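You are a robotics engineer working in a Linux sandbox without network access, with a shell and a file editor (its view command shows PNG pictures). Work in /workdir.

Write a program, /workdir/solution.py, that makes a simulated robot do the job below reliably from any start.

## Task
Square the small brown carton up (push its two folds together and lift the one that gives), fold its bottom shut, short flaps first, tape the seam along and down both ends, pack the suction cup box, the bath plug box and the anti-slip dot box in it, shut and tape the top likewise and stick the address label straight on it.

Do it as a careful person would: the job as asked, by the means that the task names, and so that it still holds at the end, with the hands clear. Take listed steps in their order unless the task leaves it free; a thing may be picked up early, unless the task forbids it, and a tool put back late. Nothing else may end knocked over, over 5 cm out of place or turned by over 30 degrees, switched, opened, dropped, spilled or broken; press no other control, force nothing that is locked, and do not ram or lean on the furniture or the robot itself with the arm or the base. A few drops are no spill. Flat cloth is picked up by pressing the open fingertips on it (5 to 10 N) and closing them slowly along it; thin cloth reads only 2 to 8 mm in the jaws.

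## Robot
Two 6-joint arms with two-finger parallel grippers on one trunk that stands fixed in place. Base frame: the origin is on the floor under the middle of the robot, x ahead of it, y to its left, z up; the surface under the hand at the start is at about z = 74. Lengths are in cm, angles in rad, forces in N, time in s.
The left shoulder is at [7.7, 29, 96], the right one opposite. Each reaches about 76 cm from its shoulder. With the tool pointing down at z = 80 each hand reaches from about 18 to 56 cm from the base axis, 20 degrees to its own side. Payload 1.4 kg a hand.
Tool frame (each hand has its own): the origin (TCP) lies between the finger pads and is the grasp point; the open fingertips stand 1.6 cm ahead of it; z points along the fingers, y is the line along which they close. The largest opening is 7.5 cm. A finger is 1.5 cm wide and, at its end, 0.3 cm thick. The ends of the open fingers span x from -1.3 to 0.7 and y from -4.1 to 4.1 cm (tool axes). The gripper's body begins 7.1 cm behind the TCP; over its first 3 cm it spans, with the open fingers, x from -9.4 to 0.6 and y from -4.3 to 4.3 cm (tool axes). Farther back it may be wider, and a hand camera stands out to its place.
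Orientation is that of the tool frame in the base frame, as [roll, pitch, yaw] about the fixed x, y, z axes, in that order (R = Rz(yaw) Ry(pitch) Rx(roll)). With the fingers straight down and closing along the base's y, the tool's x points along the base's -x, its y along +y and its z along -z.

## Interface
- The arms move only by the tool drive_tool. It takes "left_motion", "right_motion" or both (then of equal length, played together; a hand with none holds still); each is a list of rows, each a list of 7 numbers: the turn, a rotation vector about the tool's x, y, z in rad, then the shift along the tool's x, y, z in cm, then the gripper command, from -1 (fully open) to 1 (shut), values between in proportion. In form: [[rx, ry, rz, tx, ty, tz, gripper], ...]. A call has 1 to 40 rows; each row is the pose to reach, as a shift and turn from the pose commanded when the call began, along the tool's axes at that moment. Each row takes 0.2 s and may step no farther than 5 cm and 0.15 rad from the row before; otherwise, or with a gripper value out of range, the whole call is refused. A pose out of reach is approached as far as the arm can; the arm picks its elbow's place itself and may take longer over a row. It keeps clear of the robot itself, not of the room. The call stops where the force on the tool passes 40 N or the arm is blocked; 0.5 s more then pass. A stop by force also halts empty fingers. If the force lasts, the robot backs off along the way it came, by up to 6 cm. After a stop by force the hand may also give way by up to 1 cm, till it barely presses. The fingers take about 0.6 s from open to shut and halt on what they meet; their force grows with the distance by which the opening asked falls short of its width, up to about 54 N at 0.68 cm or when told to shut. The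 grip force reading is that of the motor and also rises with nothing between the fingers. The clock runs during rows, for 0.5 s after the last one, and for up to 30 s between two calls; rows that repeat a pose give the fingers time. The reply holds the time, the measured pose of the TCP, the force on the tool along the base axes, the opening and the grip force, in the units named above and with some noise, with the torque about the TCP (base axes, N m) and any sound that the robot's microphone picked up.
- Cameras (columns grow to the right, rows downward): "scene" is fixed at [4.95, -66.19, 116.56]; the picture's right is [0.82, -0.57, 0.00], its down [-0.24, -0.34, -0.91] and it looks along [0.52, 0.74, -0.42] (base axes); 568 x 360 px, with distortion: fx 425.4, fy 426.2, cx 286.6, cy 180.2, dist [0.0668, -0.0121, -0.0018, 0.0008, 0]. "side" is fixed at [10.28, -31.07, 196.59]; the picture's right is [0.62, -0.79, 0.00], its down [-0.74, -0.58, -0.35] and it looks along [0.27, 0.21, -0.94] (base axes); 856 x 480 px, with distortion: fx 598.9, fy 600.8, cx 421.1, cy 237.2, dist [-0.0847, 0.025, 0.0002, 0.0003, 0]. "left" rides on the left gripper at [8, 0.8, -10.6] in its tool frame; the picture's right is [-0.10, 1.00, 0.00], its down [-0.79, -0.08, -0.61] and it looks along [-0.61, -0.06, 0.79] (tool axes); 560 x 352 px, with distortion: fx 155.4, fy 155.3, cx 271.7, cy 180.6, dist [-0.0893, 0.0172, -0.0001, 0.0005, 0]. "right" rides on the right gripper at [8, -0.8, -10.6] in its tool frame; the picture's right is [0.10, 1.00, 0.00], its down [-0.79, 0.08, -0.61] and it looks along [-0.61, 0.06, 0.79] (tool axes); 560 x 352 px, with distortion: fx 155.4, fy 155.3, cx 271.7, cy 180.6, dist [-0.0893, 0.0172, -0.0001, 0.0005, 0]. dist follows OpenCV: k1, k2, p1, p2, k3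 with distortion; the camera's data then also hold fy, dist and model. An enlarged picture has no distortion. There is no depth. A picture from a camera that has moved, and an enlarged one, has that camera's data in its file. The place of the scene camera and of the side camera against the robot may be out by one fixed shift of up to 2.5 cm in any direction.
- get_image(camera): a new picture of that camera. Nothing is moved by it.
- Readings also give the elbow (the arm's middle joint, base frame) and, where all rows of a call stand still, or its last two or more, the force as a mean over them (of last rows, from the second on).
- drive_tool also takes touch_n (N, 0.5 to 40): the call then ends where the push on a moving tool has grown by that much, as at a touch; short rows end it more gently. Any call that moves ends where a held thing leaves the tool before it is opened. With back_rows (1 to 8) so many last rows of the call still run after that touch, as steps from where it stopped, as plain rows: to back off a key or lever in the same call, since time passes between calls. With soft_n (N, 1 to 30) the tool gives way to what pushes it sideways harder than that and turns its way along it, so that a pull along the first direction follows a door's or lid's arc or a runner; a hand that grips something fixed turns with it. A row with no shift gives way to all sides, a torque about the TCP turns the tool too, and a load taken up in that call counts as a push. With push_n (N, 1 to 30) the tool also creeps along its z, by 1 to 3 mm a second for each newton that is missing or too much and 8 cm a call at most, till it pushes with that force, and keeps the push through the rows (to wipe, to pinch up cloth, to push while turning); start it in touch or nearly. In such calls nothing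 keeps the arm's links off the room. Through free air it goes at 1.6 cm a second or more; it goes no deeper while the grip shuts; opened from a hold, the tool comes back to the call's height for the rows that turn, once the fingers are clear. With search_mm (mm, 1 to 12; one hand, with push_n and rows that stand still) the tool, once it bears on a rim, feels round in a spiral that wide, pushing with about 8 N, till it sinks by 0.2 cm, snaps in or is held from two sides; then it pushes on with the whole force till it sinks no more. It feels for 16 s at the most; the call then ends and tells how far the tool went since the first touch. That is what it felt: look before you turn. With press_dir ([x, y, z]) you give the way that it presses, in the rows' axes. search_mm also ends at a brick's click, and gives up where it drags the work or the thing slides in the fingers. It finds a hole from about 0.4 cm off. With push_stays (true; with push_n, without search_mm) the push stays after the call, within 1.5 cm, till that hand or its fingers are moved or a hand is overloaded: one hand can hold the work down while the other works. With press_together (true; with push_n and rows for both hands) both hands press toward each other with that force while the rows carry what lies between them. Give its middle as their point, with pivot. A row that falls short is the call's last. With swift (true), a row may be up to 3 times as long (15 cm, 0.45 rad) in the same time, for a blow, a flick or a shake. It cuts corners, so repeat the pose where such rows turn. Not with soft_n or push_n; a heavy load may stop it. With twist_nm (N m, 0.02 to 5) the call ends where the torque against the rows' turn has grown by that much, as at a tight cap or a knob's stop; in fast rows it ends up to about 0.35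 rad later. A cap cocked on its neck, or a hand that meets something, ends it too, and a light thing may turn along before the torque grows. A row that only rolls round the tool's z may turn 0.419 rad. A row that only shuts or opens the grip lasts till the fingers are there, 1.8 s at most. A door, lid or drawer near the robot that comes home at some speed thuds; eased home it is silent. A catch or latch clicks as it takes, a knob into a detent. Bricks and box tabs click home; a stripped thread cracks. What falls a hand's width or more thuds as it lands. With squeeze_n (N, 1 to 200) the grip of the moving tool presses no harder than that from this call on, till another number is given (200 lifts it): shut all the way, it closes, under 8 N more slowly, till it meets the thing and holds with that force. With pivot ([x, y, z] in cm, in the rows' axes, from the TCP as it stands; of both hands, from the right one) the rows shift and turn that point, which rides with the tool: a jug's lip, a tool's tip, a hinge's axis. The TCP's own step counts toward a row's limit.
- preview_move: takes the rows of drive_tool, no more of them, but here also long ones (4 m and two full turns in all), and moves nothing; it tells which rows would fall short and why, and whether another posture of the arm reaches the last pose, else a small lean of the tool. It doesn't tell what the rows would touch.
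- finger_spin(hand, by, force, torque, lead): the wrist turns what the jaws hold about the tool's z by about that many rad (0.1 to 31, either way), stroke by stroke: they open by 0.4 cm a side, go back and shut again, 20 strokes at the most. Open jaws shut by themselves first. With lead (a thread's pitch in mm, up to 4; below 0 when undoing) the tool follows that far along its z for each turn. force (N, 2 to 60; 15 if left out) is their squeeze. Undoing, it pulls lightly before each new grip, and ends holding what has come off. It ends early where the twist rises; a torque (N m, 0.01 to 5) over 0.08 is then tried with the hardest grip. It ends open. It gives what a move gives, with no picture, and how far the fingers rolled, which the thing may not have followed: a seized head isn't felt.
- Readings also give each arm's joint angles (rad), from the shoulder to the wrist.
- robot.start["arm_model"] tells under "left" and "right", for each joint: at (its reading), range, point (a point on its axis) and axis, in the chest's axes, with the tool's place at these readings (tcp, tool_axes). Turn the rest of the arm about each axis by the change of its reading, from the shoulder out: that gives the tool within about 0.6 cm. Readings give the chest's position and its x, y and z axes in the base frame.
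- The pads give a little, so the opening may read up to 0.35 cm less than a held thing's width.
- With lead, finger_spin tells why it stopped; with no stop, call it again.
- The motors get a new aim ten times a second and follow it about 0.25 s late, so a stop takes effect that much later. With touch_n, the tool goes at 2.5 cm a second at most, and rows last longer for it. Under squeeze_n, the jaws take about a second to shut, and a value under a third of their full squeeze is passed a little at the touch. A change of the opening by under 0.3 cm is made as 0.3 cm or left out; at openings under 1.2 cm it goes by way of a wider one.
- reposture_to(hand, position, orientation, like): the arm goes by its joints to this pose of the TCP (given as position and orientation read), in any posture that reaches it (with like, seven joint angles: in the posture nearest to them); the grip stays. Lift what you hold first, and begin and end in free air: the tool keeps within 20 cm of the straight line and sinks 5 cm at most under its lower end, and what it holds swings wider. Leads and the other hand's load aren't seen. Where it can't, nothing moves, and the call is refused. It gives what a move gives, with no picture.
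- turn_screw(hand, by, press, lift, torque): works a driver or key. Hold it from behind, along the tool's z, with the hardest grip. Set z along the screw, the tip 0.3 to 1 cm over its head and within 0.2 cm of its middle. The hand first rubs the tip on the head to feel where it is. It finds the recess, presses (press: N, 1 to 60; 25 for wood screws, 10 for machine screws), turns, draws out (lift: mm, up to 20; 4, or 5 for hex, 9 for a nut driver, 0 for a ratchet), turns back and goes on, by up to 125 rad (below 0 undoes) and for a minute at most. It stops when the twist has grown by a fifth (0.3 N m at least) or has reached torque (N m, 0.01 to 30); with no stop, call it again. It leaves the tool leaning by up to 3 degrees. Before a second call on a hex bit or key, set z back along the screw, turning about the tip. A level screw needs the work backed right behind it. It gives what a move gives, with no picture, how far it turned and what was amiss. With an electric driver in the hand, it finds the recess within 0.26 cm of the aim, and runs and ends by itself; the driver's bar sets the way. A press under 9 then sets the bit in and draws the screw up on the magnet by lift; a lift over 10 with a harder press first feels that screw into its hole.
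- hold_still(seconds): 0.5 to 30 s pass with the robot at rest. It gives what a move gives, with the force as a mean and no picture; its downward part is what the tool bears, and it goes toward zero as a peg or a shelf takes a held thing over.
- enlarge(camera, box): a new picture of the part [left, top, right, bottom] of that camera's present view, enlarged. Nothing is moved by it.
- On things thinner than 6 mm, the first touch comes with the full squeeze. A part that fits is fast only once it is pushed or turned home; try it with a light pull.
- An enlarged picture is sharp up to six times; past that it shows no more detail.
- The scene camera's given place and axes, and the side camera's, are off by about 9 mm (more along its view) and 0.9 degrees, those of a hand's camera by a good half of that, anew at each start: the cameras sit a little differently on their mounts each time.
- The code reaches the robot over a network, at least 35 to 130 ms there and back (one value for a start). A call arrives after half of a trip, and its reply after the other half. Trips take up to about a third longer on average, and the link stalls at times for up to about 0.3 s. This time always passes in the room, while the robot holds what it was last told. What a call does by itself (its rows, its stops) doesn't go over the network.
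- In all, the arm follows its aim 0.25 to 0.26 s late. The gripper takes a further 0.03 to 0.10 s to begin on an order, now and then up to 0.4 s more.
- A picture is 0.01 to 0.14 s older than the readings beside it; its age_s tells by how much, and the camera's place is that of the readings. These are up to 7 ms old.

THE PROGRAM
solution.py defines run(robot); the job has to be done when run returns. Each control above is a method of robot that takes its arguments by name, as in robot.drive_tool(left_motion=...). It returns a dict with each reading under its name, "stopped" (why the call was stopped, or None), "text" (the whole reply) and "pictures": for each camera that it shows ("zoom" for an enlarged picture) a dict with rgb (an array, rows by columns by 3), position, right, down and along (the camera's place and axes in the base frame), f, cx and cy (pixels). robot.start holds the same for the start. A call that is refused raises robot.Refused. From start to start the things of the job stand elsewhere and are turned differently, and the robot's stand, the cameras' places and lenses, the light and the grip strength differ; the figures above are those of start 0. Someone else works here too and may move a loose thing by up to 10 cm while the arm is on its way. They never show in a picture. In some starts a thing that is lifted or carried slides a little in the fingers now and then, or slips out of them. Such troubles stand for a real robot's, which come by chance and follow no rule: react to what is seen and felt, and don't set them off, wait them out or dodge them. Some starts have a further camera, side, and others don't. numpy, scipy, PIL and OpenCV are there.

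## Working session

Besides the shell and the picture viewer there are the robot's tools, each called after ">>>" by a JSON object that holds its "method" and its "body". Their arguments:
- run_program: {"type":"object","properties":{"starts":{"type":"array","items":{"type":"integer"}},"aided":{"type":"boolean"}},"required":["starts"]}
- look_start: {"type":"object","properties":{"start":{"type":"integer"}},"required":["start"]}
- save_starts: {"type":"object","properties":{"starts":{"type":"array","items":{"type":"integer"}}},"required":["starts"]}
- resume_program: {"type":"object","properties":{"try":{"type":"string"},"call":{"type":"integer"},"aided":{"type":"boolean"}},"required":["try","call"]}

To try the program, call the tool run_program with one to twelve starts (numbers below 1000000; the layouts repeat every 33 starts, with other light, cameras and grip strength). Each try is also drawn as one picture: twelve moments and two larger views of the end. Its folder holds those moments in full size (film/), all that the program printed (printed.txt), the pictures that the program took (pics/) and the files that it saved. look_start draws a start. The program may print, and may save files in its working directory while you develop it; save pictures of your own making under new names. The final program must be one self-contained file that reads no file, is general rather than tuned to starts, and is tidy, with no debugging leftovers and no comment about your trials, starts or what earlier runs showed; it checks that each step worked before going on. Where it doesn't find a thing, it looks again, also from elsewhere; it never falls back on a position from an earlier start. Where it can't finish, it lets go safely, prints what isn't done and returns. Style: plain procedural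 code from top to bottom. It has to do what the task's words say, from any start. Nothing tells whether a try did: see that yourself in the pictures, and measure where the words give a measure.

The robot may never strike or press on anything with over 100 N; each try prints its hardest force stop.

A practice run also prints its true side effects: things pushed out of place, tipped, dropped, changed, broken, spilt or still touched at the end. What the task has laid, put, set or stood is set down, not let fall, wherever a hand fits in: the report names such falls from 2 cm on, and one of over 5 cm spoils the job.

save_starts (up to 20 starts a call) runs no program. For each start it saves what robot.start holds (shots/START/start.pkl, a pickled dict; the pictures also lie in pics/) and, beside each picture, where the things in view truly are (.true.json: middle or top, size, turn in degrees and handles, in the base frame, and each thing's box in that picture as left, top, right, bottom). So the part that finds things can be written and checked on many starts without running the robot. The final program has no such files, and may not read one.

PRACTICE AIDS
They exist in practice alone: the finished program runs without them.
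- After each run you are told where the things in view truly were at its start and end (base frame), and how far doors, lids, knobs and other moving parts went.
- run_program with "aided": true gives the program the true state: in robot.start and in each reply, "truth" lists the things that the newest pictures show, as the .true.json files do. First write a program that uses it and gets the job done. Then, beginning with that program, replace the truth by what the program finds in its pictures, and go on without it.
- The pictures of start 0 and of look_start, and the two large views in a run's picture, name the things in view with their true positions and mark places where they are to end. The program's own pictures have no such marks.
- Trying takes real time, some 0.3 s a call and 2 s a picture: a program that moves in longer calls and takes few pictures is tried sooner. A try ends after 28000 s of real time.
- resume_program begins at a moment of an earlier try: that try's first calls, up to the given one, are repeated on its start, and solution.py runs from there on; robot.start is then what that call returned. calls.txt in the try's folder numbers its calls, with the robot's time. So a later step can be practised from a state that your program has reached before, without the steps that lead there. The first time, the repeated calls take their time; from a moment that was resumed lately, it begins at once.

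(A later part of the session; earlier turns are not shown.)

```bash
cd /workdir && cat src/10_carton.py src/20_clear.py
```

```text
# ---------------------------------------------------------------- the carton
# Its frame: origin in the middle of the tube, z toward the top flaps, y toward the left wall, x toward the front wall.

LONG, WIDE, HIGH, FLAP, CARD = 22.0, 15.0, 10.1, 7.6, 0.35
SIDES = ("front", "right", "back", "left")
ENDS = {"bottom": -1, "top": 1}


def sin(degrees):
    return math.sin(math.radians(degrees))


def cos(degrees):
    return math.cos(math.radians(degrees))


def wall(side, theta):
    """Middle of a wall, its direction round the tube, its outward normal, half its length and half its height."""
    across = vec(-sin(theta), -cos(theta), 0)
    if side in ("front", "back"):
        sign = 1 if side == "front" else -1
        normal = vec(sign, 0, 0)
        return -sign * across * WIDE / 2 + normal * CARD / 2, vec(0, 1, 0), normal, LONG / 2, HIGH / 2
    sign = 1 if side == "left" else -1
    normal = sign * vec(-cos(theta), sin(theta), 0)
    return vec(0, sign * LONG / 2, 0) + normal * CARD / 2, across, normal, WIDE / 2, HIGH / 2 - CARD


def flap(side, end, theta, angle):
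    """Middle of a flap's hinge, the hinge's direction, the flap's direction, its outward normal and half its width."""
    middle, along, normal, half, high = wall(side, theta)
    out = UP * ENDS[end]
    return middle + out * high, along, out * cos(angle) - normal * sin(angle), normal * cos(angle) + out * sin(angle), half - 0.45
# ---------------------------------------------------------------- keeping clear
# A hand and its arm are a set of balls (x, y, z, radius); the things of the room are blocks (pose, half sizes).

FINGER_BALLS = np.repeat([  # y is counted outward from the pad
    (-0.4, 0.1, 1.35, 0.25), (0.35, 0.1, 1.35, 0.25), (0.2, 0.3, -1.0, 0.4), (-2.0, 0.25, -0.5, 0.4),
    (-3.7, 0.45, -2.6, 0.5), (-0.1, 0.7, -3.3, 0.7), (-5.5, 0.7, -4.0, 0.7), (-8.5, 0.9, -5.3, 0.9),
    (-0.5, 1.1, -5.4, 1.1), (-3.5, 1.1, -5.2, 1.1)], 2, axis=0)
FINGER_SIDES = np.tile((1, -1), len(FINGER_BALLS) // 2)
BODY_BALLS = np.array([(x, y, -8.3, 2.2) for x in (-1.2, -4.4, -7.6) for y in (-2.6, 0, 2.6)]
                      + [(-4.4, 0, z, 3.3) for z in (-12, -15.5, -19)]
                      + [(0.5, 0, -11.7, 1.0), (3, 0, -11.7, 1.0), (5.5, 0, -11.7, 1.0), (8.4, 0, -11.3, 2.9)])
LINK_BALLS = np.array([(0, 0, 1 - t, t, 3.8) for t in (0, 0.5, 1)]  # shares of shoulder, elbow, pitch joint and wrist
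                      + [(0, 1 - t, t, 0, 4.0) for t in np.linspace(0, 0.85, 6)] + [(0.25, 0.75, 0, 0, 4.2)])
TIPS, FINGERS = 8, len(FINGER_BALLS)  # so many of a hand's first balls are its fingertips and its fingers
ROBOT_BLOCKS = [(frame(None, (0, 0, 70)), vec(15.5, 42, 20)), (frame(None, (-8, 0, 110)), vec(5, 5, 40)), (frame(None, (-4, 0, 160)), vec(12, 13, 20)),
                (frame(None, (6, 30, 95)), vec(6.5, 5.5, 6.5)), (frame(None, (6, -30, 95)), vec(6.5, 5.5, 6.5))]


def block(T, size):
    return T, np.asarray(size, float) / 2


def packed(blocks):
    return np.array([b[0][:3, :3] for b in blocks]), np.array([b[0][:3, 3] for b in blocks]), np.array([b[1] for b in blocks])


def room(*left_out):
    """All that a hand must keep clear of, but for the named things."""
    return packed(ROBOT_BLOCKS + [b for name, blocks in S["room"].items() if name not in left_out for b in blocks])


def balls_at(hand, q, gap, load=None):
    T, points = arm_chain(hand, q)
    own = np.vstack([FINGER_BALLS, BODY_BALLS] + ([] if load is None else [load]))
    own[:FINGERS, 1] = (own[:FINGERS, 1] + gap / 2) * FINGER_SIDES
    own[:, :3] = at(T, own[:, :3])
    return np.vstack([own, np.column_stack([LINK_BALLS[:, :4] @ np.array(points), LINK_BALLS[:, 4]])])


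def balls(hand, T, gap=0.0, load=None):
    """Balls of a hand, its load and its arm in the base frame."""
    return balls_at(hand, reached(hand, T), gap, load)


def distances(B, blocks):
    """Distance of each ball from the nearest of the packed blocks."""
    R, p, half = blocks
    d = np.abs((B[None, :, :3] - p[:, None]) @ R) - half[:, None]
    return (np.linalg.norm(np.maximum(d, 0), axis=2) + np.minimum(d.max(axis=2), 0)).min(axis=0) - B[:, 3]


def between(A, B):
    """Least distance between two sets of balls."""
    return float((np.linalg.norm(A[:, None, :3] - B[None, :, :3], axis=2) - A[:, None, 3] - B[None, :, 3]).min())


def carton_blocks(C, theta=90, flaps=None, without=None):
    """The carton's walls and flaps; flaps that are not named stand straight."""
    blocks = []
    for side in SIDES:
        middle, along, normal, half, high = wall(side, theta)
        blocks.append((C @ frame(np.column_stack([along, normal, cross(along, normal)]), middle), vec(half + CARD, CARD / 2, high)))
        for end in ENDS:
            hinge, along, out, normal, half = flap(side, end, theta, (flaps or {}).get((side, end), 0))
            if (side, end) != without:
                blocks.append((C @ frame(np.column_stack([along, out, cross(along, out)]), hinge + out * FLAP / 2), vec(half, FLAP / 2, CARD / 2)))
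    return blocks


def margin(hand, T, far, near=None, gap=0.0, touching=TIPS, load=None):
    """Room to spare at a pose in cm, where 0.1 rad to a joint's limit counts as 1 cm. The first balls may touch `near`."""
    spare = 10 * slack(hand, T)
    if spare < 0:
        return spare - 2
    B = balls(hand, T, gap, load)
    spare = min(spare, distances(B, far).min())
    return spare if near is None else min(spare, distances(B[touching:], near).min())


def leanings(most, rolls=range(0, 360, 30)):
    """Orientations of a tool that points down, leaning by up to `most` degrees."""
    found = []
    for lean in range(0, most + 1, 15):
        for way in range(0, 360, 30 if lean else 360):
            tilt = turn((cos(way), sin(way), 0), lean)
            found += [tilt @ tool((0, 0, 0), -UP, (cos(roll), sin(roll), 0))[:3, :3] for roll in rolls]
    return found


def tip_at(point, R, local=TIP):
    return frame(R, point - R @ local)


def other(hand):
    return HANDS[1 - HANDS.index(hand)]


def standing(hand):
    """Balls of a hand where it is now."""
    return balls(hand, S["pose"][hand], S["gap"][hand], S["load"].get(hand))


def spare_room(B, blocks, partner):
    """Distance of each ball from the blocks and from the other arm's balls."""
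    apart_from = (np.linalg.norm(B[:, None, :3] - partner[None, :, :3], axis=2) - partner[:, 3]).min(axis=1) - B[:, 3] - 1
    return np.minimum(distances(B, blocks), apart_from)


def free_way(hand, a, b, ends, gap, blocks, wanted=2.5):
    """Whether the straight way between two sets of joint angles keeps clear; less is asked near the tight `ends`."""
    load, partner = S["load"].get(hand), standing(other(hand))
    marks = [(B, spare_room(B, blocks, partner)) for B in (balls_at(hand, q, gap, load) for q in ends)]
    count = int(np.abs((b - a) * vec(50, 50, 40, 25, 20, 12)).sum() / 2.0) + 1
    for i in sorted(range(1, count + 1), key=lambda i: -(i & -i)):
        B = balls_at(hand, a + (b - a) * i / count, gap, load)
        need = np.min([had - 0.3 + 0.12 * np.linalg.norm(B[:, :3] - M[:, :3], axis=1) for M, had in marks], axis=0)
        if (spare_room(B, blocks, partner) < np.minimum(need, wanted)).any():
            return False
    return True


def within_limits(q, spare=0.02):
    return np.clip(q, JOINT_LOW + spare, JOINT_HIGH - spare)


def route(hand, start, goal, gap, blocks):
    """Joint angles on a free way from one pose to another: straight if it can be, else from two random trees."""
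    ends = [within_limits(reached(hand, T)) for T in (start, goal)]
    if free_way(hand, *ends, ends, gap, blocks):
        return ends
    dice = np.random.default_rng(0)
    trees = [[(q, None)] for q in ends]
    low, high = within_limits(vec(-1.6, -0.6, 0.6, -9, -1.3, -9), 0.08), within_limits(vec(1.6, 1.5, 2.7, 9, 1.3, 9), 0.08)
    for step in range(2500):
        tree, facing = trees[step % 2], trees[1 - step % 2]
        aim = dice.uniform(low, high) if step % 3 == 0 else np.clip(tree[dice.integers(len(tree))][0] + dice.normal(0, 0.3, 6), low, high)
        node = min(tree, key=lambda n: np.abs(n[0] - aim).sum())
        q = node[0] + (aim - node[0]) * min(1.0, dice.uniform(0.1, 0.5) / (np.abs(aim - node[0]).max() + 1e-9))
        if not free_way(hand, node[0], q, ends, gap, blocks):
            continue
        tree.append((q, node))
        meeting = min(facing, key=lambda n: np.abs(n[0] - q).sum())
        if free_way(hand, q, meeting[0], ends, gap, blocks):
            halves = [[], []]
            for half, node in zip(halves, (tree[-1], meeting)):
                while node:
                    half.append(node[0])
                    node = node[1]
            way = halves[step % 2][::-1] + halves[1 - step % 2]
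            kept = [0]
            while kept[-1] < len(way) - 1:
                i = kept[-1]
                kept.append(next(j for j in range(len(way) - 1, i, -1) if j == i + 1 or free_way(hand, way[i], way[j], ends, gap, blocks)))
            return [way[i] for i in kept]
    raise Failed("the %s hand finds no free way" % hand)


def withdraw(robot, hand, wanted=3.0):
    """Take a hand a short way off from what it is near, with its fingers as they are."""
    blocks, partner, gap = room(), standing(other(hand)), S["gap"][hand]
    start = within_limits(reached(hand, S["pose"][hand]))
    dice = np.random.default_rng(0)
    steps = dice.normal(0, 1, (1500, 6)) * np.linspace(0, 0.3, 1500)[:, None] * vec(0.5, 0.7, 1, 1, 0.6, 0.3)
    for step in sorted(steps, key=lambda d: np.abs(d * vec(3, 2, 1.5, 1, 1.5, 1)).sum()):
        q = within_limits(start + step, 0.05)
        if spare_room(balls_at(hand, q, gap, S["load"].get(hand)), blocks, partner).min() >= wanted and free_way(hand, start, q, [start], gap, blocks):
            return drive(robot, {hand: joint_path(hand, S["aim"][hand], arm_chain(hand, q)[0], 2.0, 0.1)})
    raise Failed("the %s hand finds no way out" % hand)


def travel(robot, hand, goal, grip=None, left_out=(), cm=4.0, rad=0.14):
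    """Take a hand to a pose through free air."""
    gap = S["gap"][hand] if grip is None else max(S["gap"][hand], (1 - grip) * 3.75)
    way = route(hand, S["aim"][hand], goal, gap, room(*left_out))
    poses = [S["aim"][hand]] + [arm_chain(hand, q)[0] for q in way[1:]]
    path = [T for A, B in zip(poses, poses[1:]) for T in joint_path(hand, A, B, cm, rad)]
    reply = drive(robot, {hand: path}, None if grip is None else {hand: grip})
    if apart(S["pose"][hand], poses[-1])[0] > 3.5:
        raise Failed("the %s hand was stopped on its way" % hand)
    return reply
```

```bash
cd /workdir && cat src/35_things.py src/40_fold.py src/50_turn.py
```

```text
# ---------------------------------------------------------------- the things on the table

TABLE = 74.0
GOODS = {"suction cup box": ("blue", (10, 5.2, 3.6)), "bath plug box": ("yellow", (7.5, 5.5, 3)), "anti-slip dot box": ("green", (13, 4.5, 2.6))}


def on_table(numbers, height=0.0):
    """Frame for the numbers x, y and turn."""
    return frame(turn(UP, numbers[2]), (numbers[0], numbers[1], TABLE + height))


def coloured(blocks, kind):
    return [(T, half, kind) for T, half in blocks]


def disc(T, radius, height):
    """A twelve-sided stand-in for a cylinder."""
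    return [block(T @ frame(turn(UP, a)), (1.977 * radius, 0.53 * radius, height)) for a in range(0, 180, 30)]


def box_shape(kind, size):
    return lambda numbers: coloured([block(on_table(numbers, size[2] / 2), size)], kind)


def lying_frame(numbers, theta):
    """Frame of a carton that lies on its front wall, whose middle is at x, y; the turn is that of its top end."""
    R = turn(UP, numbers[2]) @ np.column_stack([-UP, (0, 1, 0), (1, 0, 0)])
    return frame(R, vec(numbers[0], numbers[1], TABLE + CARD / 2) - R @ wall("front", theta)[0])


def lying_shape(numbers):
    return coloured(carton_blocks(lying_frame(numbers, numbers[3]), numbers[3]), "card")


def add_thing(name, shape, numbers, spread):
    S["things"][name] = dict(shape=shape, numbers=np.array(numbers, float), spread=np.array(spread, float))
# ---------------------------------------------------------------- folding the flaps

PUSH_RADIUS = 6.2  # a fingertip bears on a flap this far from its hinge
PALM_REACH, PALM_HEIGHT = 4.8, 4.6  # how far in and how high a fingertip holds a half folded long flap


def on_flap(C, theta, side, end, angle, along=0.0, off=0.3):
    """A point on a flap's outer face and the way to push it shut."""
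    hinge, axis, out, normal, _ = flap(side, end, theta, angle)
    radius = np.interp(angle, (40, 90, 130), (PUSH_RADIUS, 5.0, 5.9))
    return at(C, hinge + out * radius + normal * off + axis * along), -C[:3, :3] @ normal


def sides_for(C, theta, sides):
    """Which hand takes which of two opposite flaps."""
    return dict(zip(HANDS, sorted(sides, key=lambda side: -at(C, wall(side, theta)[0]) @ vec(0.2, 1, 0))))


def push_flaps(robot, pose, angles, force):
    """Fold two flaps toward each other; `pose` gives a hand's pose, its touching point and the way to push at an angle."""
    forces = dict.fromkeys(HANDS, force)
    for angle in angles:
        for _ in range(3):
            wanted = {hand: pose(hand, angle) for hand in HANDS}
            share = np.interp(angle, (0, 30, 90), (0, 0.7, 1))
            move_both(robot, *[[bearing(hand, T, way * forces[hand] * share, point)] for hand, (T, point, way) in wanted.items()], cm=1.2)
            lags = {hand: (at(T, point) - at(S["pose"][hand], point)) @ way for hand, (T, point, way) in wanted.items()}
            forces = {hand: float(np.clip(forces[hand] + 2.0 * lags[hand], 2.0, 16.0)) for hand in HANDS}
            log("      fold", angle, *lags.values(), "F", *forces.values(), *[(at(S["pose"][hand], point) - at(T, point)).round(1) for hand, (T, point, way) in wanted.items()]); carton_state(robot)
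            if sum(lags.values()) < 1.6:
                break
    return sum(lags.values()) / 2


def short_flap_pose(C, theta, side, end, hold, angle, off=0.3):
    """The open hand folds a short flap with its inner finger; the outer one ends outside the wall."""
    along, sign, splay, lean_high, lean_low = hold
    point, way = on_flap(C, theta, side, end, angle, along, off)
    _, axis, normal, _, _ = wall(side, theta)
    axis, normal = C[:3, :3] @ axis, C[:3, :3] @ normal
    lean = np.interp(angle, (45, 120), (lean_high, lean_low))
    z = -UP * cos(lean) - sign * axis * sin(lean) - normal * sin(splay)
    T = tool(point, z, cross(normal, z) * np.sign(cross(normal, z) @ axis) * sign)
    finger = vec(0, -3.9 * np.sign(T[:3, 1] @ normal), 1.6)
    return tip_at(point, T[:3, :3], finger), finger, way


def plan_short_flaps(C, theta, end, flaps):
    """The hold of each hand with the most room to spare, and that room."""
    who, far, best = sides_for(C, theta, ("left", "right")), room("carton"), (-9.0, None)
    angles = (0, 45, 90, 130)
    near = [packed(carton_blocks(C, theta, {**flaps, ("left", end): a, ("right", end): a})) for a in angles]
    for along in (-3.5, 3.5):
        found = {}
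        for hand, side in who.items():
            options = []
            for sign in (1, -1):
                for splay in (0, 12):
                    def spare(lean, keys):
                        return min(margin(hand, short_flap_pose(C, theta, side, end, (along, sign, splay, lean, lean), angles[k], 2.5 if k == 0 else 0.8)[0],
                                          far, near[k], 7.5, FINGERS) for k in keys)
                    high = max((min(spare(lean, (0, 1)), 1.5) - abs(lean) / 100, lean) for lean in range(-40, 41, 10))
                    low = max((min(spare(lean, (2, 3)), 1.5) - abs(lean) / 100, lean) for lean in range(-20, 21, 5))
                    options.append((min(high[0], low[0]) - splay / 100, (along, sign, splay, high[1], low[1])))
            found[hand] = max(options)
        worth = min(worth for worth, _ in found.values())
        if worth > best[0]:
            best = worth, {hand: hold for hand, (_, hold) in found.items()}
    return best


def fold_short_flaps(robot, C, theta, end, flaps):
    """Fold both short flaps in and squeeze each against its wall, so that they stay down."""
    who = sides_for(C, theta, ("left", "right"))
    worth, holds = plan_short_flaps(C, theta, end, flaps)
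    log("! short", worth, holds)
    if worth < -0.5:
        raise Failed("the short flaps are out of reach")

    def pose(hand, angle, off=0.3):
        return short_flap_pose(C, theta, who[hand], end, holds[hand], angle, off)

    for hand in HANDS:
        travel(robot, hand, pose(hand, 0, 2.5)[0], OPEN)
    push_flaps(robot, pose, (15, 30, 45, 60, 75, 90, 110, 130), 6.0)
    snap(robot, "plunged", size=28)
    pressed = {hand: bearing(hand, pose(hand, 130)[0], -UP * 3) for hand in HANDS}
    drive(robot, {hand: line(S["aim"][hand], pressed[hand], least=8) for hand in HANDS}, dict.fromkeys(HANDS, gap_command(1.2)))
    state(robot, "pinched"); carton_state(robot); snap(robot, "pinched", size=28)
    drive(robot, {hand: [pose(hand, 130)[0]] * 3 for hand in HANDS}, dict.fromkeys(HANDS, OPEN))
    move_both(robot, *[[pose(hand, angle)[0] for angle in (110, 90, 70, 50)] for hand in HANDS], cm=1.5)


def palm_pose(C, theta, side, end, hold, inward, height):
    """The open hand leans away from a flap: its upper fingertip folds the flap, its lower one comes to rest on the wall."""
    sign, splay, lean = hold
    hinge, axis, _, normal, _ = flap(side, end, theta, 0)
    axis, normal = C[:3, :3] @ axis, C[:3, :3] @ normal
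    y = sign * (normal * cos(splay) - UP * sin(splay))
    z = -(UP * cos(splay) + normal * sin(splay)) * cos(lean) + axis * sin(lean)
    finger = vec(0, -sign * (palm_gap(splay) + 0.3) / 2, 1.6)
    return tool(at(C, hinge) + normal * (CARD / 2 + 0.2 - inward) + UP * height, z, cross(y, z), finger), finger, normal


def palm_gap(splay):
    return min(7.5, PALM_REACH / cos(splay) - 0.3)


def plan_long_flaps(C, theta, end, flaps):
    """The hold of each hand with the most room to spare, and that room."""
    who, far = sides_for(C, theta, ("front", "back")), room("carton")
    stages = ((-2.5, PALM_HEIGHT, 0), (PALM_REACH, PALM_HEIGHT, 45), (PALM_REACH, 0, 90))
    near = [packed(carton_blocks(C, theta, {**flaps, ("front", end): a, ("back", end): a})) for _, _, a in stages]
    found = {}
    for hand, side in who.items():
        options = []
        for hold in [(sign, splay, lean) for sign in (1, -1) for splay in (30, 35, 40, 45, 50) for lean in range(-60, 61, 10)]:
            spare = min(margin(hand, palm_pose(C, theta, side, end, hold, inward, height)[0], far, blocks, palm_gap(hold[1]), TIPS)
                        for (inward, height, _), blocks in zip(stages, near))
            if spare > -1:
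                T, finger, _ = palm_pose(C, theta, side, end, hold, PALM_REACH, 0)
                spare = min(spare, margin(hand, bearing(hand, T, -UP * 10, finger), far, None, 7.5) - 0.5)
            options.append((min(spare, 1.5) - abs(hold[2]) / 150 + (hold[1] - 50) / 30, hold))
        found[hand] = max(options)
    return min(worth for worth, _ in found.values()), {hand: hold for hand, (_, hold) in found.items()}


def fold_long_flaps(robot, C, theta, end, flaps):
    """Crease both long flaps shut; they spring half open again."""
    who = sides_for(C, theta, ("front", "back"))
    worth, holds = plan_long_flaps(C, theta, end, flaps)
    log("! long", worth, holds)
    if worth < -0.3:
        raise Failed("the long flaps are out of reach")

    def push(inward, height, squeeze, down):
        goals = {hand: palm_pose(C, theta, who[hand], end, holds[hand], inward, height) for hand in HANDS}
        move_both(robot, *[[bearing(hand, T, -normal * squeeze - UP * down, finger)] for hand, (T, finger, normal) in goals.items()], cm=1.0)
        lags = [at(S["pose"][hand], finger) - at(T, finger) for hand, (T, finger, _) in goals.items()]
        log("      push", inward, height, squeeze, *[e.round(1) for e in lags]); carton_state(robot)
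        return sum(lag @ normal for lag, (_, _, normal) in zip(lags, goals.values()))

    for hand in HANDS:
        travel(robot, hand, palm_pose(C, theta, who[hand], end, holds[hand], -2.5, PALM_HEIGHT)[0], gap_command(palm_gap(holds[hand][1])))
    push(-0.3, PALM_HEIGHT + 0.4, 0, 0)
    push(2, PALM_HEIGHT, 6, 0)
    for squeeze in (8, 10, 12, 14):
        if push(PALM_REACH, PALM_HEIGHT - 0.2, squeeze, 2.5) < 1.2:
            break
    snap(robot, "palm", size=28)
    push(PALM_REACH, 2.5, 4, 7)
    push(PALM_REACH, 0, 2, 10)
    state(robot, "shut"); snap(robot, "shut", size=28)
    move_both(robot, *[[palm_pose(C, theta, who[hand], end, holds[hand], *step)[0] for step in ((PALM_REACH - 0.5, 0), (3.5, 4), (0, 6))] for hand in HANDS], cm=1.0)
# ---------------------------------------------------------------- standing the carton up

REACH = HIGH / 2 + FLAP  # from the carton's middle to the edge of a straight flap


def yaw_of(v):
    return math.degrees(math.atan2(v[1], v[0]))


def tilted(place, yaw, tilt, low=REACH):
    """Frame of a carton that is raised from lying (0) to standing (90) about its long axis, with its lowest edge at `place`'s height.

    Its z points to the end that gets to stand on the table, `low` from the middle."""
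    R = turn(UP, yaw) @ turn((0, 1, 0), tilt) @ np.column_stack([-UP, (0, 1, 0), (1, 0, 0)])
    return frame(R, place + UP * (low * sin(tilt) + (WIDE / 2 + CARD) * cos(tilt)))


def flap_grip(C, grip, bend=0.0, back=0.0, under=0.0):
    """Tool pose that pinches the upper long flap at the near end of a lying carton, bent outward by `bend`."""
    along, slant, sign = grip
    inward, normal = vec(sin(bend), 0, cos(bend)), vec(cos(bend), 0, -sin(bend))
    z = inward * cos(slant) + vec(0, sin(slant), 0)
    hinge = vec(-(WIDE + CARD) / 2, along, -HIGH / 2)
    return C @ tool(hinge - inward * 5.8 - z * back + normal * under, z, cross(sign * normal, z))


def raising(C, place, yaw, low, t):
    """Where the carton is at the share t of its way from lying at C to standing at a place."""
    tilt = 87 * min(t / 0.9, 1)
    start = vec(C[0, 3], C[1, 3], place[2])
    first = yaw_of(C[:3, 2])
    hover = np.interp(t, (0, 0.2, 0.9, 1), (0, 1.5, 1.5, -0.2))
    return tilted(start + (place - start) * min(1, t * 1.4) + UP * hover, first + (yaw - first) * np.interp(t, (0, 0.3, 0.9), (0, 0.1, 1)), tilt, low)


def plan_raising(C, theta, low, goals):
    """Hand, grip, bend and goal with the most room to spare; goals are (place, yaw, worth)."""
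    far, best = room("carton"), (0.0, None)
    far_flaps = {} if low == REACH else {(side, "top"): 90 for side in SIDES}

    def spare(hand, C, T, bend, gap):
        near = packed(carton_blocks(C, theta, far_flaps, ("back", "bottom")))
        return margin(hand, T, far, near, gap, 0)

    for hand in HANDS:
        for grip in [(along, slant, sign) for along in (0, -3.5, 3.5) for slant in (0, -15, 15, -30, 30) for sign in (1, -1)]:
            for bend in (15, 25, 35, 45):
                worth = min(2.0, spare(hand, C, flap_grip(C, grip, bend, 0, 1), bend, 6.0), spare(hand, C, flap_grip(C, grip, bend, 4, 1), bend, 6.0) + 0.5)
                if worth > 0.6:
                    break
            for place, yaw, liking in goals:
                bonus = liking - bend / 40 - abs(grip[1]) / 100
                least = worth
                for t in (1, 0.9, 0.7, 0.45, 0.25):
                    if least < 0.3 or least + bonus + 5 <= best[0]:
                        break
                    B = raising(C, place, yaw, low, t)
                    least = min(least, spare(hand, B, flap_grip(B, grip), 0, 0.4))
                if least >= 0.3 and least + bonus + 5 > best[0]:
                    best = least + bonus + 5, (hand, grip, bend, place, yaw)
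    if best[1] is None:
        raise Failed("no way to stand the carton up is in reach")
    return best[1]


def raise_carton(robot, C, theta, low, goals):
    """Stand a lying carton up by the upper flap of its near end."""
    hand, grip, bend, place, yaw = plan_raising(C, theta, low, goals)
    travel(robot, hand, flap_grip(C, grip, bend, 4, 1), gap_command(6))
    move(robot, hand, flap_grip(C, grip, bend, 0, 1))
    drive(robot, {hand: line(S["aim"][hand], flap_grip(C, grip, bend), least=5)}, {hand: SHUT})
    way = [flap_grip(raising(C, place, yaw, low, t), grip, bend * max(0, 1 - 4 * t)) for t in np.linspace(0.05, 1, 20)]
    move(robot, hand, *[bearing(hand, T, UP) for T in way], cm=2, rad=0.1)
    set_grip(robot, hand, gap_command(2.0))
    B = tilted(place, yaw, 90, low)
    move(robot, hand, shifted(S["aim"][hand], (flap_grip(B, grip) - way[-1])[:3, 3] * vec(1, 1, 0)), grip=gap_command(6.0))
    S["room"]["carton"] = carton_blocks(B, theta)
    withdraw(robot, hand)
    return hand, grip, bend, place, yaw
```

```bash
cd /workdir && cat src/60_tape.py dev.py b.py dry.py m.py
```

```text
# ---------------------------------------------------------------- taping
# The gun's frame: origin in the middle of the roll, x toward the nose, z along the roll's axis (up as it lies).

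ROLLER, ROLLER_RADIUS = vec(10.55, -5.86, 0), 1.15
GUN_CENTRE, GUN_WEIGHT = vec(-1.5, -1, 0), 4.5
GUN_BALLS = np.array([(10.4, -5.6, z, 1.3) for z in (-1.4, 1.4)] + [(8, -4.3, z, 1.6) for z in (-1.2, 1.2)] + [(5.5, -3, 0, 2.7)]
                     + [(3.4 * cos(a), 3.4 * sin(a), z, 2.1) for a in range(0, 360, 45) for z in (-0.8, 0.8)]
                     + [(x, -2.8, 0, 1.8) for x in (-8, -11, -14, -17)])


def gun_blocks(G):
    return [block(G, (11, 11, 5.8)), block(G @ frame(None, (7, -3.8, 0)), (9.5, 6.5, 5.8)), block(G @ frame(None, (-12, -2.8, 0)), (13, 2.4, 5.8))]


def gun_grip(way, lean, x=-8.0):
    """Tool pose on the gun's handle; the hand's camera is over the roll (way 1) or away from it (way -1)."""
    return tool((x, -2.8, -0.5), (sin(lean), 0, -cos(lean)), (way, 0, 0))


def take_gun(robot, G, grip):
    S["room"]["gun"] = gun_blocks(G)
    T = G @ grip
    travel(robot, "right", shifted(T, -T[:3, 2] * 6), gap_command(6))
    move(robot, "right", T, cm=1.5)
    set_grip(robot, "right", SHUT, 5)
    S["held"] = inv(G) @ S["pose"]["right"]
    S["load"]["right"] = np.column_stack([at(inv(S["held"]), GUN_BALLS[:, :3]), GUN_BALLS[:, 3]])
    del S["room"]["gun"]
    move(robot, "right", gun_aim(G), gun_aim(shifted(G, UP * 5)))


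def gun_aim(G, force=(0, 0, 0)):
    """The pose to command so that the held gun stands at G and its roller pushes with a force."""
    T, roller = G @ S["held"], at(G, ROLLER)
    return bearing("right", T, vec(*force) + UP * GUN_WEIGHT, at(inv(T), roller), cross(at(G, GUN_CENTRE) - roller, UP * GUN_WEIGHT) / 100)


def lay_gun(robot, G):
    travel(robot, "right", gun_aim(shifted(G, UP * 5)))
    move(robot, "right", gun_aim(shifted(G, UP * 0.5)), G @ S["held"], cm=1.2)
    set_grip(robot, "right", gap_command(6))
    S["load"].pop("right")
    S["room"]["gun"] = gun_blocks(G)
    move(robot, "right", shifted(S["aim"]["right"], -S["aim"]["right"][:3, 2] * 6))


def seam_frame(C, end):
    """Origin in the middle of the shut flaps, x along the seam to the left, z up."""
    along = C[:3, 1] * np.sign(C[1, 1])
    return frame(turn(UP, yaw_of(along)), at(C, (0, 0, ENDS[end] * (HIGH + CARD) / 2)))


def rolling(B, along, height, tilt):
    """The gun with its roller's axis at a place in the seam's frame; tilt 0 has the nose down, more has it forward."""
    x, y = vec(sin(tilt), 0, -cos(tilt)), vec(-cos(tilt), 0, -sin(tilt))
    R = np.column_stack([x, y, cross(x, y)])
    return B @ frame(R, vec(along, 0, height) - R @ ROLLER)


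def straddle(B, hold, height):
    along, lean, sign = hold
    return B @ tool((along, 0, height), (-sin(lean), 0, -cos(lean)), (sign, 0, 0), TIP)


def hold_flaps(robot, B):
    """Press both long flaps shut with the left hand, a fingertip on each."""
    far, near = room("carton"), packed(S["room"]["carton"])
    gun = balls("right", rolling(B, 0, ROLLER_RADIUS, 0) @ gun_grip(1, 10), 2.2, np.column_stack([at(inv(gun_grip(1, 10)), GUN_BALLS[:, :3]), GUN_BALLS[:, 3]]))
    options = []
    for hold in [(along, lean, sign) for along in (6, 8) for lean in range(0, 51, 10) for sign in (1, -1)]:
        spare = min(margin("left", straddle(B, hold, 7), far, near, 7.5), margin("left", straddle(B, hold, 0), far, None, 3))
        if spare > 0:
            options.append((min(spare, 1.5, between(gun, balls("left", straddle(B, hold, 0), 3)) / 2) - hold[1] / 100, hold))
    worth, hold = max(options)
    log("! hold", worth, hold)
    travel(robot, "left", straddle(B, hold, 7), OPEN)
    move(robot, "left", straddle(B, hold, 4), bearing("left", straddle(B, hold, 2.5), -UP * 8), cm=1)
    drive(robot, {"left": line(S["aim"]["left"], bearing("left", straddle(B, hold, 0), -UP * 15), least=8)}, {"left": gap_command(3)})
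    return hold


def beside(B, hold, height):
    """The left hand's two fingertips on the far flap, clear of the gun's lane."""
    along, out, sign, splay, lean = hold
    return B @ tool((along, -out, height), (-sin(lean), sin(splay) * cos(lean), -cos(splay) * cos(lean)), (0, sign, 0), TIP)


def plan_beside(B, guns):
    """The hold beside the lane that keeps farthest from the gun's poses and the room."""
    far, near, options = room("carton"), packed(S["room"]["carton"]), []
    right = np.vstack([balls("right", G @ S["held"], 2.2, S["load"]["right"]) for G in guns])
    for hold in [(along, out, sign, splay, lean) for along in (0, 3, 6) for out in (5, 6) for sign in (1, -1) for splay in (15, 30, 45) for lean in (0, 15, 30, 45)]:
        T = beside(B, hold, 0)
        spare = margin("left", T, far, near, 0.0)
        if spare > 0.3:
            spare = min(spare + 0.5, margin("left", beside(B, hold, 4), far, near, 0.0) + 0.5, between(right, balls("left", T, 0.0)), 2.0)
            options.append((spare - hold[1] / 3 - (hold[3] + hold[4]) / 100, spare, hold))
    return max(options, default=(0, -9, None))[1:]

# ======== DEV HARNESS ========
import pickle, os, time, sys, traceback
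np.set_printoptions(precision=2, suppress=True, linewidth=200)
_LOG = []
_REC = []
def log(*a):
    _LOG.append(" ".join(("%.2f" % x) if isinstance(x, float) else str(x) for x in a))
class Dev:
    def __init__(self, robot, n=0):
        self.r = robot; self.n = n; self.start = robot.start; self.Refused = robot.Refused
        self.truth = {t["name"].replace("small brown carton ", ""): t for t in robot.start.get("truth", [])}
        self.t = robot.start.get("time", 0)
    def __getattr__(self, name):
        f = getattr(self.r, name)
        def call(**kw):
            self.n += 1
            r = f(**kw)
            if "truth" in r:
                self.truth = {t["name"].replace("small brown carton ", ""): t for t in r["truth"]}
            self.t = r.get("time", self.t)
            _REC.append((self.n, name, {k: v for k, v in kw.items() if "motion" not in k}, {k: v for k, v in r.items() if k != "pictures"}, {h: S["aim"][h].copy() for h in S.get("aim", {})}))
            extra = [l for l in r["text"].split("\n") if l.split(":")[0] not in ("time", "chest position", "chest axes") and not l.startswith(("left_", "right_")) and "joints allow" not in l]
            if name not in ("enlarge", "get_image", "preview_move") and extra:
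                log("   #%d" % self.n, name, " | ".join(extra)[:260])
            return r
        return call
def state(robot, tag="", hands=HANDS):
    out = "#%d t%.0f %s" % (robot.n, robot.t, tag)
    for h in hands:
        P, A = S["pose"][h], S["aim"][h]
        out += " %s p%s e%s a%.1f F%s g%.1f" % (h[0].upper(), P[:3, 3].round(1), (P[:3, 3] - A[:3, 3]).round(1), math.degrees(apart(P, A)[1]), S["force"][h].round(0).astype(int), S["gap"][h])
    log(out)
def angles(robot):
    T = robot.truth
    g = lambda k: "%4.0f" % T[k]["now"] if k in T else "   ?"
    ins = T.get("inside", {})
    log("     wall", g("left wall"), g("right wall"), "| bot LRFB", *[g(s + " bottom flap") for s in ("left", "right", "front", "back")], "| top", *[g(s + " top flap") for s in ("left", "right", "front", "back")], "| in", ins.get("top"), ins.get("yaw"))
def dev_project(cam, P):
    d = np.atleast_2d(P) - cam["position"]
    z = d @ cam["along"]
    return np.c_[cam["f"] * (d @ cam["right"]) / z + cam["cx"], cam["f"] * (d @ cam["down"]) / z + cam["cy"]], z
def snap(robot, tag, centre=None, size=22, cams=("scene",)):
    for c in cams:
        if c in HANDS:
            pic = robot.get_image(camera=c)["pictures"][c]
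        else:
            cam = S["dev_cams"].get(c)
            if cam is None: continue
            uv, z = dev_project(cam, centre if centre is not None else S["dev_centre"])
            r = cam["f"] * size / z[0]
            H, W = cam["shape"][:2]
            box = [max(0, uv[0, 0] - r), max(0, uv[0, 1] - r * .62), min(W, uv[0, 0] + r), min(H, uv[0, 1] + r * .62)]
            try:
                pic = robot.enlarge(camera=c, box=[int(b) for b in box])["pictures"]["zoom"]
            except robot.Refused as e:
                log("snap refused", e); continue
        cv2.imwrite("s%03d_%s_%s.jpg" % (robot.n, tag, c), pic["rgb"][:, :, ::-1], [cv2.IMWRITE_JPEG_QUALITY, 92])
def checkpoint(robot, tag):
    pickle.dump((robot.n, S), open("ck_%s.pkl" % tag, "wb"))
    log("== checkpoint", tag, "call", robot.n)
def run(robot):
    t0 = time.time()
    if RESUME:
        n, old = pickle.loads(RESUME)
        S.clear(); S.update(old)
        S.setdefault("sent", dict(S["aim"])); S.setdefault("lead", {h: np.zeros(6) for h in HANDS}); S.setdefault("play", dict.fromkeys(HANDS, JOINT_PLAY))
        if "skew" not in S: S["skew"] = dict.fromkeys(HANDS, AS_READ); S["read"] = dict(S["pose"]); S.setdefault("things", {})
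        robot = Dev(robot, n)
        if not robot.truth:
            robot.preview_move(left_motion=[[0, 0, 0, 0, 0, 0, S["grip"]["left"]]])
    else:
        begin(robot)
        S["dev_cams"] = {c: dict({k: v for k, v in p.items() if k != "rgb"}, shape=p["rgb"].shape) for c, p in robot.start["pictures"].items()}
        robot = Dev(robot)
    try:
        experiment(robot)
    except Exception:
        log(traceback.format_exc()[-900:])
    log("real time %.0f s, calls %d, sim %.0f s" % (time.time() - t0, robot.n, robot.t))
    open("log.txt", "w").write("\n".join(_LOG) + "\n")
    pickle.dump(_REC, open("rec.pkl", "wb"))
def true_flat(robot):
    ins = robot.truth["inside"]
    R = turn(UP, ins["yaw"] + 90)
    p = vec(*ins["top"][:2], 74) + R[:, 0] * 4.5
    return frame(R, p)
def hzoom(robot, tag, hand, centre, size):
    pic = robot.get_image(camera=hand)["pictures"][hand]
    cam = {k: np.array(v) for k, v in pic.items() if k != "rgb"}
    uv, z = dev_project(cam, centre)
    r = cam["f"] * size / z[0]
    H, W = pic["rgb"].shape[:2]
    box = [max(0, uv[0, 0] - r), max(0, uv[0, 1] - r * .62), min(W, uv[0, 0] + r), min(H, uv[0, 1] + r * .62)]
    pic = robot.enlarge(camera=hand, box=[int(b) for b in box])["pictures"]["zoom"]
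    cv2.imwrite("s%03d_%s_%s.jpg" % (robot.n, tag, hand), pic["rgb"][:, :, ::-1], [cv2.IMWRITE_JPEG_QUALITY, 92])
def tr(robot, *names):
    for k, t in robot.truth.items():
        if any(n in k for n in names): log("     ", {a: b for a, b in t.items() if a != "box"})
def true_carton(robot):
    T = robot.truth
    th = T["left wall"]["now"] if "left wall" in T else T["right wall"]["now"] if "right wall" in T else 180 - T["back wall"]["now"] if "back wall" in T else S.get("dev_theta", 90)
    S["dev_theta"] = th
    a, b, flaps = [], [], {}
    for s in SIDES:
        if s + " wall" in T: a.append(wall(s, th)[0]); b.append(T[s + " wall"]["centre"])
        for e in ENDS:
            t = T.get("%s %s flap" % (s, e))
            if t:
                flaps[s, e] = t["now"]; h, _, d, _, _ = flap(s, e, th, t["now"])
                a += [h, h + d * 3.8]; b += [t["pivot"], t["centre"]]
    a, b = np.array(a), np.array(b)
    if len(a) < 4: log("true_carton: too few parts"); return None, th, flaps
    R = Rotation.align_vectors(b - b.mean(0), a - a.mean(0))[0].as_matrix()
    return frame(R, b.mean(0) - R @ a.mean(0)), th, flaps
def carton_state(robot, tag=""):
    C, th, fl = true_carton(robot)
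    g = lambda e: " ".join("%3.0f" % fl[s, e] if (s, e) in fl else "  ?" for s in ("left", "right", "front", "back"))
    log("     %s wall %.0f | bot LRFB %s | top %s" % (tag, th, g("bottom"), g("top")), *(() if C is None else ("| c", C[:3, 3].round(1), "y", C[:3, 1].round(2), "z", C[:3, 2].round(2))))
    return C, th, fl
def jmove(robot, hand, *poses, **kw):
    path, A = [], S["aim"][hand]
    for T in poses:
        if slack(hand, T) < 0: log("SLACK", hand, slack(hand, T), joints(hand, T))
        path += joint_path(hand, A, T); A = T
    return drive(robot, {hand: path}, **kw)
def both(robot, L, R, cm=2.5, rad=0.11, **kw):
    pl, pr = [S["aim"]["left"]], [S["aim"]["right"]]
    for A, B in zip(L, R):
        n = max(len(line(pl[-1], A, cm, rad)), len(line(pr[-1], B, cm, rad)))
        pl += line(pl[-1], A, cm, rad, n); pr += line(pr[-1], B, cm, rad, n)
    return drive(robot, {"left": pl[1:], "right": pr[1:]}, **kw)
def lying(robot):
    C, th, _ = true_carton(robot)
    return frame(turn(UP, math.degrees(math.atan2(C[1, 2], C[0, 2]))), at(C, wall("front", th)[0]) * vec(1, 1, 0) + UP * 74), th
def room0():
    S["room"] = {"table": block(frame(None, (50, 0, 64)), (200, 200, 20)),
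        "suction": block(frame(turn(UP, -61), (30.2, 14.2, 75.8)), (10, 5.2, 3.6)), "plug": block(frame(turn(UP, 116), (47.3, 17.1, 75.5)), (7.5, 5.5, 3)),
        "dots": block(frame(turn(UP, 164), (32.8, 26.1, 75.3)), (13, 4.5, 2.6)), "feeder": block(frame(turn(UP, -78), (64.1, 15, 77.7)), (12, 11.8, 7.5)),
        "gun": block(frame(turn(UP, 12), (56.2, -48, 76.9)), (30.7, 12.5, 5.8)),
        "leaflet": block(frame(turn(UP, 3) @ turn((0, 1, 0), 27), (66.5, -14, 87)), (1, 42, 30))}
    S["room"] = {k: [v] for k, v in S["room"].items()}; S.setdefault("load", {})
def see_carton(robot, tag=""):
    C, th, fl = carton_state(robot, tag)
    if C is None: C = S["C"]
    S["flaps"] = {**S.get("flaps", {}), **fl}; S["C"] = C
    S["room"]["carton"] = carton_blocks(C, th, S["flaps"])
    return C, th, S["flaps"]
def skew0():
    set_skew("left", skew_for("left", [0.4, 0.6, -0.6, -4.0, -1.3, 1.3], vec(0, -0.4, -0.1)))
    set_skew("right", skew_for("right", [0.1, 0, 1.0, -0.2, -0.8, -0.5], vec(0, -0.3, -0.2)))
    S["room"]["wall"] = [block(frame(None, (30, 59, 100)), (200, 20, 200))]
def gun_state(robot, tag):
    B = S["B"]; G = inv(B) @ S["pose"]["right"] @ inv(S["held"])
    t = robot.truth.get("blue tape gun", {}); c = at(B @ G, (-3.6, -0.75, 0)); i = robot.truth.get("inside", {})
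    log("#%d" % robot.n, tag, "roller", at(G, ROLLER).round(1), "tilt %.0f" % math.degrees(math.atan2(G[0, 0], -G[2, 0])), "axis", G[:3, 2].round(2), "F", (B[:3, :3].T @ S["force"]["right"]).round(0),
        "true-est", (B[:3, :3].T @ (vec(*t["centre"]) - c)).round(1) if t else None, "box", at(inv(B), i["top"]).round(1) if i else None, i.get("yaw"), [k for k in robot.truth if "tape" in k and "gun" not in k])
def roll(robot, tag, *keys, cm=1.0):
    B = S["B"]
    move(robot, "right", *[gun_aim(rolling(B, s, h, nu), B[:3, :3] @ vec(f[0], 0, f[1])) for s, h, nu, f in keys], cm=cm, rad=0.08); gun_state(robot, tag)
def look_from(robot, hand, target, side, dist=22):
    best = None
    for R in leanings(75, range(0, 360, 20)):
        v = R @ vec(-0.61, 0, 0.79)
        for d in (dist, dist + 6):
            T = frame(R, target + unit(side) * d - R @ vec(8, 0, -10.6)); w = -v @ unit(side)
            if w > 0.85 and (best is None or w > best[0]) and margin(hand, T, room(), None, 7.5) > 2 and between(balls(hand, T), standing(other(hand))) > 3: best = w, T
    travel(robot, hand, best[1])
#!/usr/bin/env python3
# usage: b.py exp/NAME.py [RUNNO:CHECKPOINT]  -> builds solution.py for a dev run
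import sys,glob,pickle
src="".join(open(f).read()+"\n\n" for f in sorted(glob.glob('/workdir/src/*.py')) if not f.endswith('99_main.py'))
res='RESUME = None\n'; info=dict(start=0,dir=None)
if len(sys.argv)>2:
    r,c=sys.argv[2].split(':'); d=glob.glob(f'/workdir/runs/{int(r):03d}_*')[0]
    b=open(f'{d}/ck_{c}.pkl','rb').read(); res=f'RESUME = {b!r}\n'
    info=dict(start=int(d.split('start')[-1]),dir=d,call=pickle.loads(b)[0])
    print('resume try',d.split('/')[-1],'call',pickle.loads(b)[0])
code=src+open('/workdir/dev.py').read()+res+open(sys.argv[1]).read()
compile(code,'solution.py','exec')
open('/workdir/solution.py','w').write(code)
pickle.dump(info,open('/workdir/v/last_build.pkl','wb'))
#!/usr/bin/env python3
# kinematic dry run of the built solution.py: reports reach problems and crashes
import sys,os,pickle,glob,numpy as np
from scipy.spatial.transform import Rotation as Ro
ns={}; exec(compile(open('/workdir/solution.py').read(),'solution.py','exec'),ns)
info=pickle.load(open('/workdir/v/last_build.pkl','rb'))
start=pickle.load(open('/workdir/shots/%d/start.pkl'%info['start'],'rb'))
from dump import truth
T=list(truth(info['start']).values())
if info['dir']:
    for r in pickle.load(open(info['dir']+'/rec.pkl','rb')):
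        if r[0]<=info['call'] and 'truth' in r[3]: T=r[3]['truth']
start['truth']=T
class R:
    class Refused(Exception): pass
    start=start; n=0; t=0
    def rep(s,P=None):
        S=ns['S']; o=dict(text='',stopped=None,pictures={},time=s.t,truth=T)
        for h in ('left','right'):
            A=(P or {}).get(h,S['sent'][h]); o[h+'_position']=A[:3,3]; o[h+'_orientation']=Ro.from_matrix(A[:3,:3]).as_euler('xyz'); o[h+'_ft_force']=[0,0,0]; o[h+'_finger_gap']=max(2.2,(1-S['grip'][h])*3.75); o[h+'_wrist_torque']=[0,0,0]
        return o
    def drive_tool(s,**k):
        s.n+=1; S=ns['S']; P={}
        for h in ('left','right'):
            rows=k.get(h+'_motion')
            if rows is None: continue
            last=np.eye(4); worst=(9,)
            for i,r in enumerate(rows):
                D=ns['frame'](Ro.from_rotvec(r[:3]).as_matrix(),r[3:6]); d,a=ns['apart'](last,D); last=D
                if d>5 or a>.15: print('drive',s.n,h,'STEP',i,d,a)
                P[h]=S['sent'][h]@D; q=ns['joints'](h,P[h],ns['AS_READ']); sl=-1 if q is None else ns['slack'](h,ns['arm_chain'](h,q)[0])
                if sl<worst[0]: worst=(sl,i,ns['joints'](h,P[h]),P[h][:3,3])
            if worst[0]<0.05: print('drive',s.n,h,'slack %.2f row %d'%worst[:2],worst[2],worst[3])
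        s.t+=len(rows or k.get('left_motion'))*.2+.5
        return s.rep(P)
    def hold_still(s,**k): return s.rep()
    def preview_move(s,**k): return s.rep()
    def get_image(s,camera): return dict(text='',truth=T,pictures={camera:start['pictures'][camera]})
    def enlarge(s,camera,box): return dict(text='',pictures={'zoom':start['pictures'][camera]})
os.makedirs('/tmp/dry',exist_ok=True); os.chdir('/tmp/dry'); ns['run'](R())
L=open('log.txt').read()
print(L[L.index('Traceback'):] if 'Traceback' in L else L[L.index('  File'):] if '  File' in L else "\n".join(l for l in L.split('\n') if l.startswith(('SLACK','real','!'))))
#!/usr/bin/env python3
# usage: m.py [RUNNO|-] [glob] [cols] [width] -> prints log, montage of snaps in v/m.jpg
import sys,glob,cv2,numpy as np,os
a=sys.argv[1:]+[None]*4
runs=sorted(glob.glob('/workdir/runs/*'),key=lambda d:int(os.path.basename(d).split('_')[0]))
d=runs[-1] if a[0] in (None,'-') else glob.glob(f'/workdir/runs/{int(a[0]):03d}_*')[0]
pats=(a[1] or '*').split(',')
fs=sorted({f for p in pats for f in glob.glob(f'{d}/s[0-9]*{p}*.jpg')}); cols=int(a[2] or 3); w=int(a[3] or 520); h=w*5//8
print(d,len(fs),'pictures')
if a[1] is None and os.path.exists(d+'/log.txt'): print(open(d+'/log.txt').read())
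ims=[]
for f in fs:
    im=cv2.resize(cv2.imread(f),(w,h),interpolation=cv2.INTER_AREA); cv2.putText(im,os.path.basename(f)[1:-4],(4,14),0,.5,(0,255,255),1); ims.append(im)
if ims:
    while len(ims)%cols: ims.append(np.zeros_like(ims[0]))
    cv2.imwrite('/workdir/v/m.jpg',np.vstack([np.hstack(ims[i:i+cols]) for i in range(0,len(ims),cols)]),[cv2.IMWRITE_JPEG_QUALITY,90])
```

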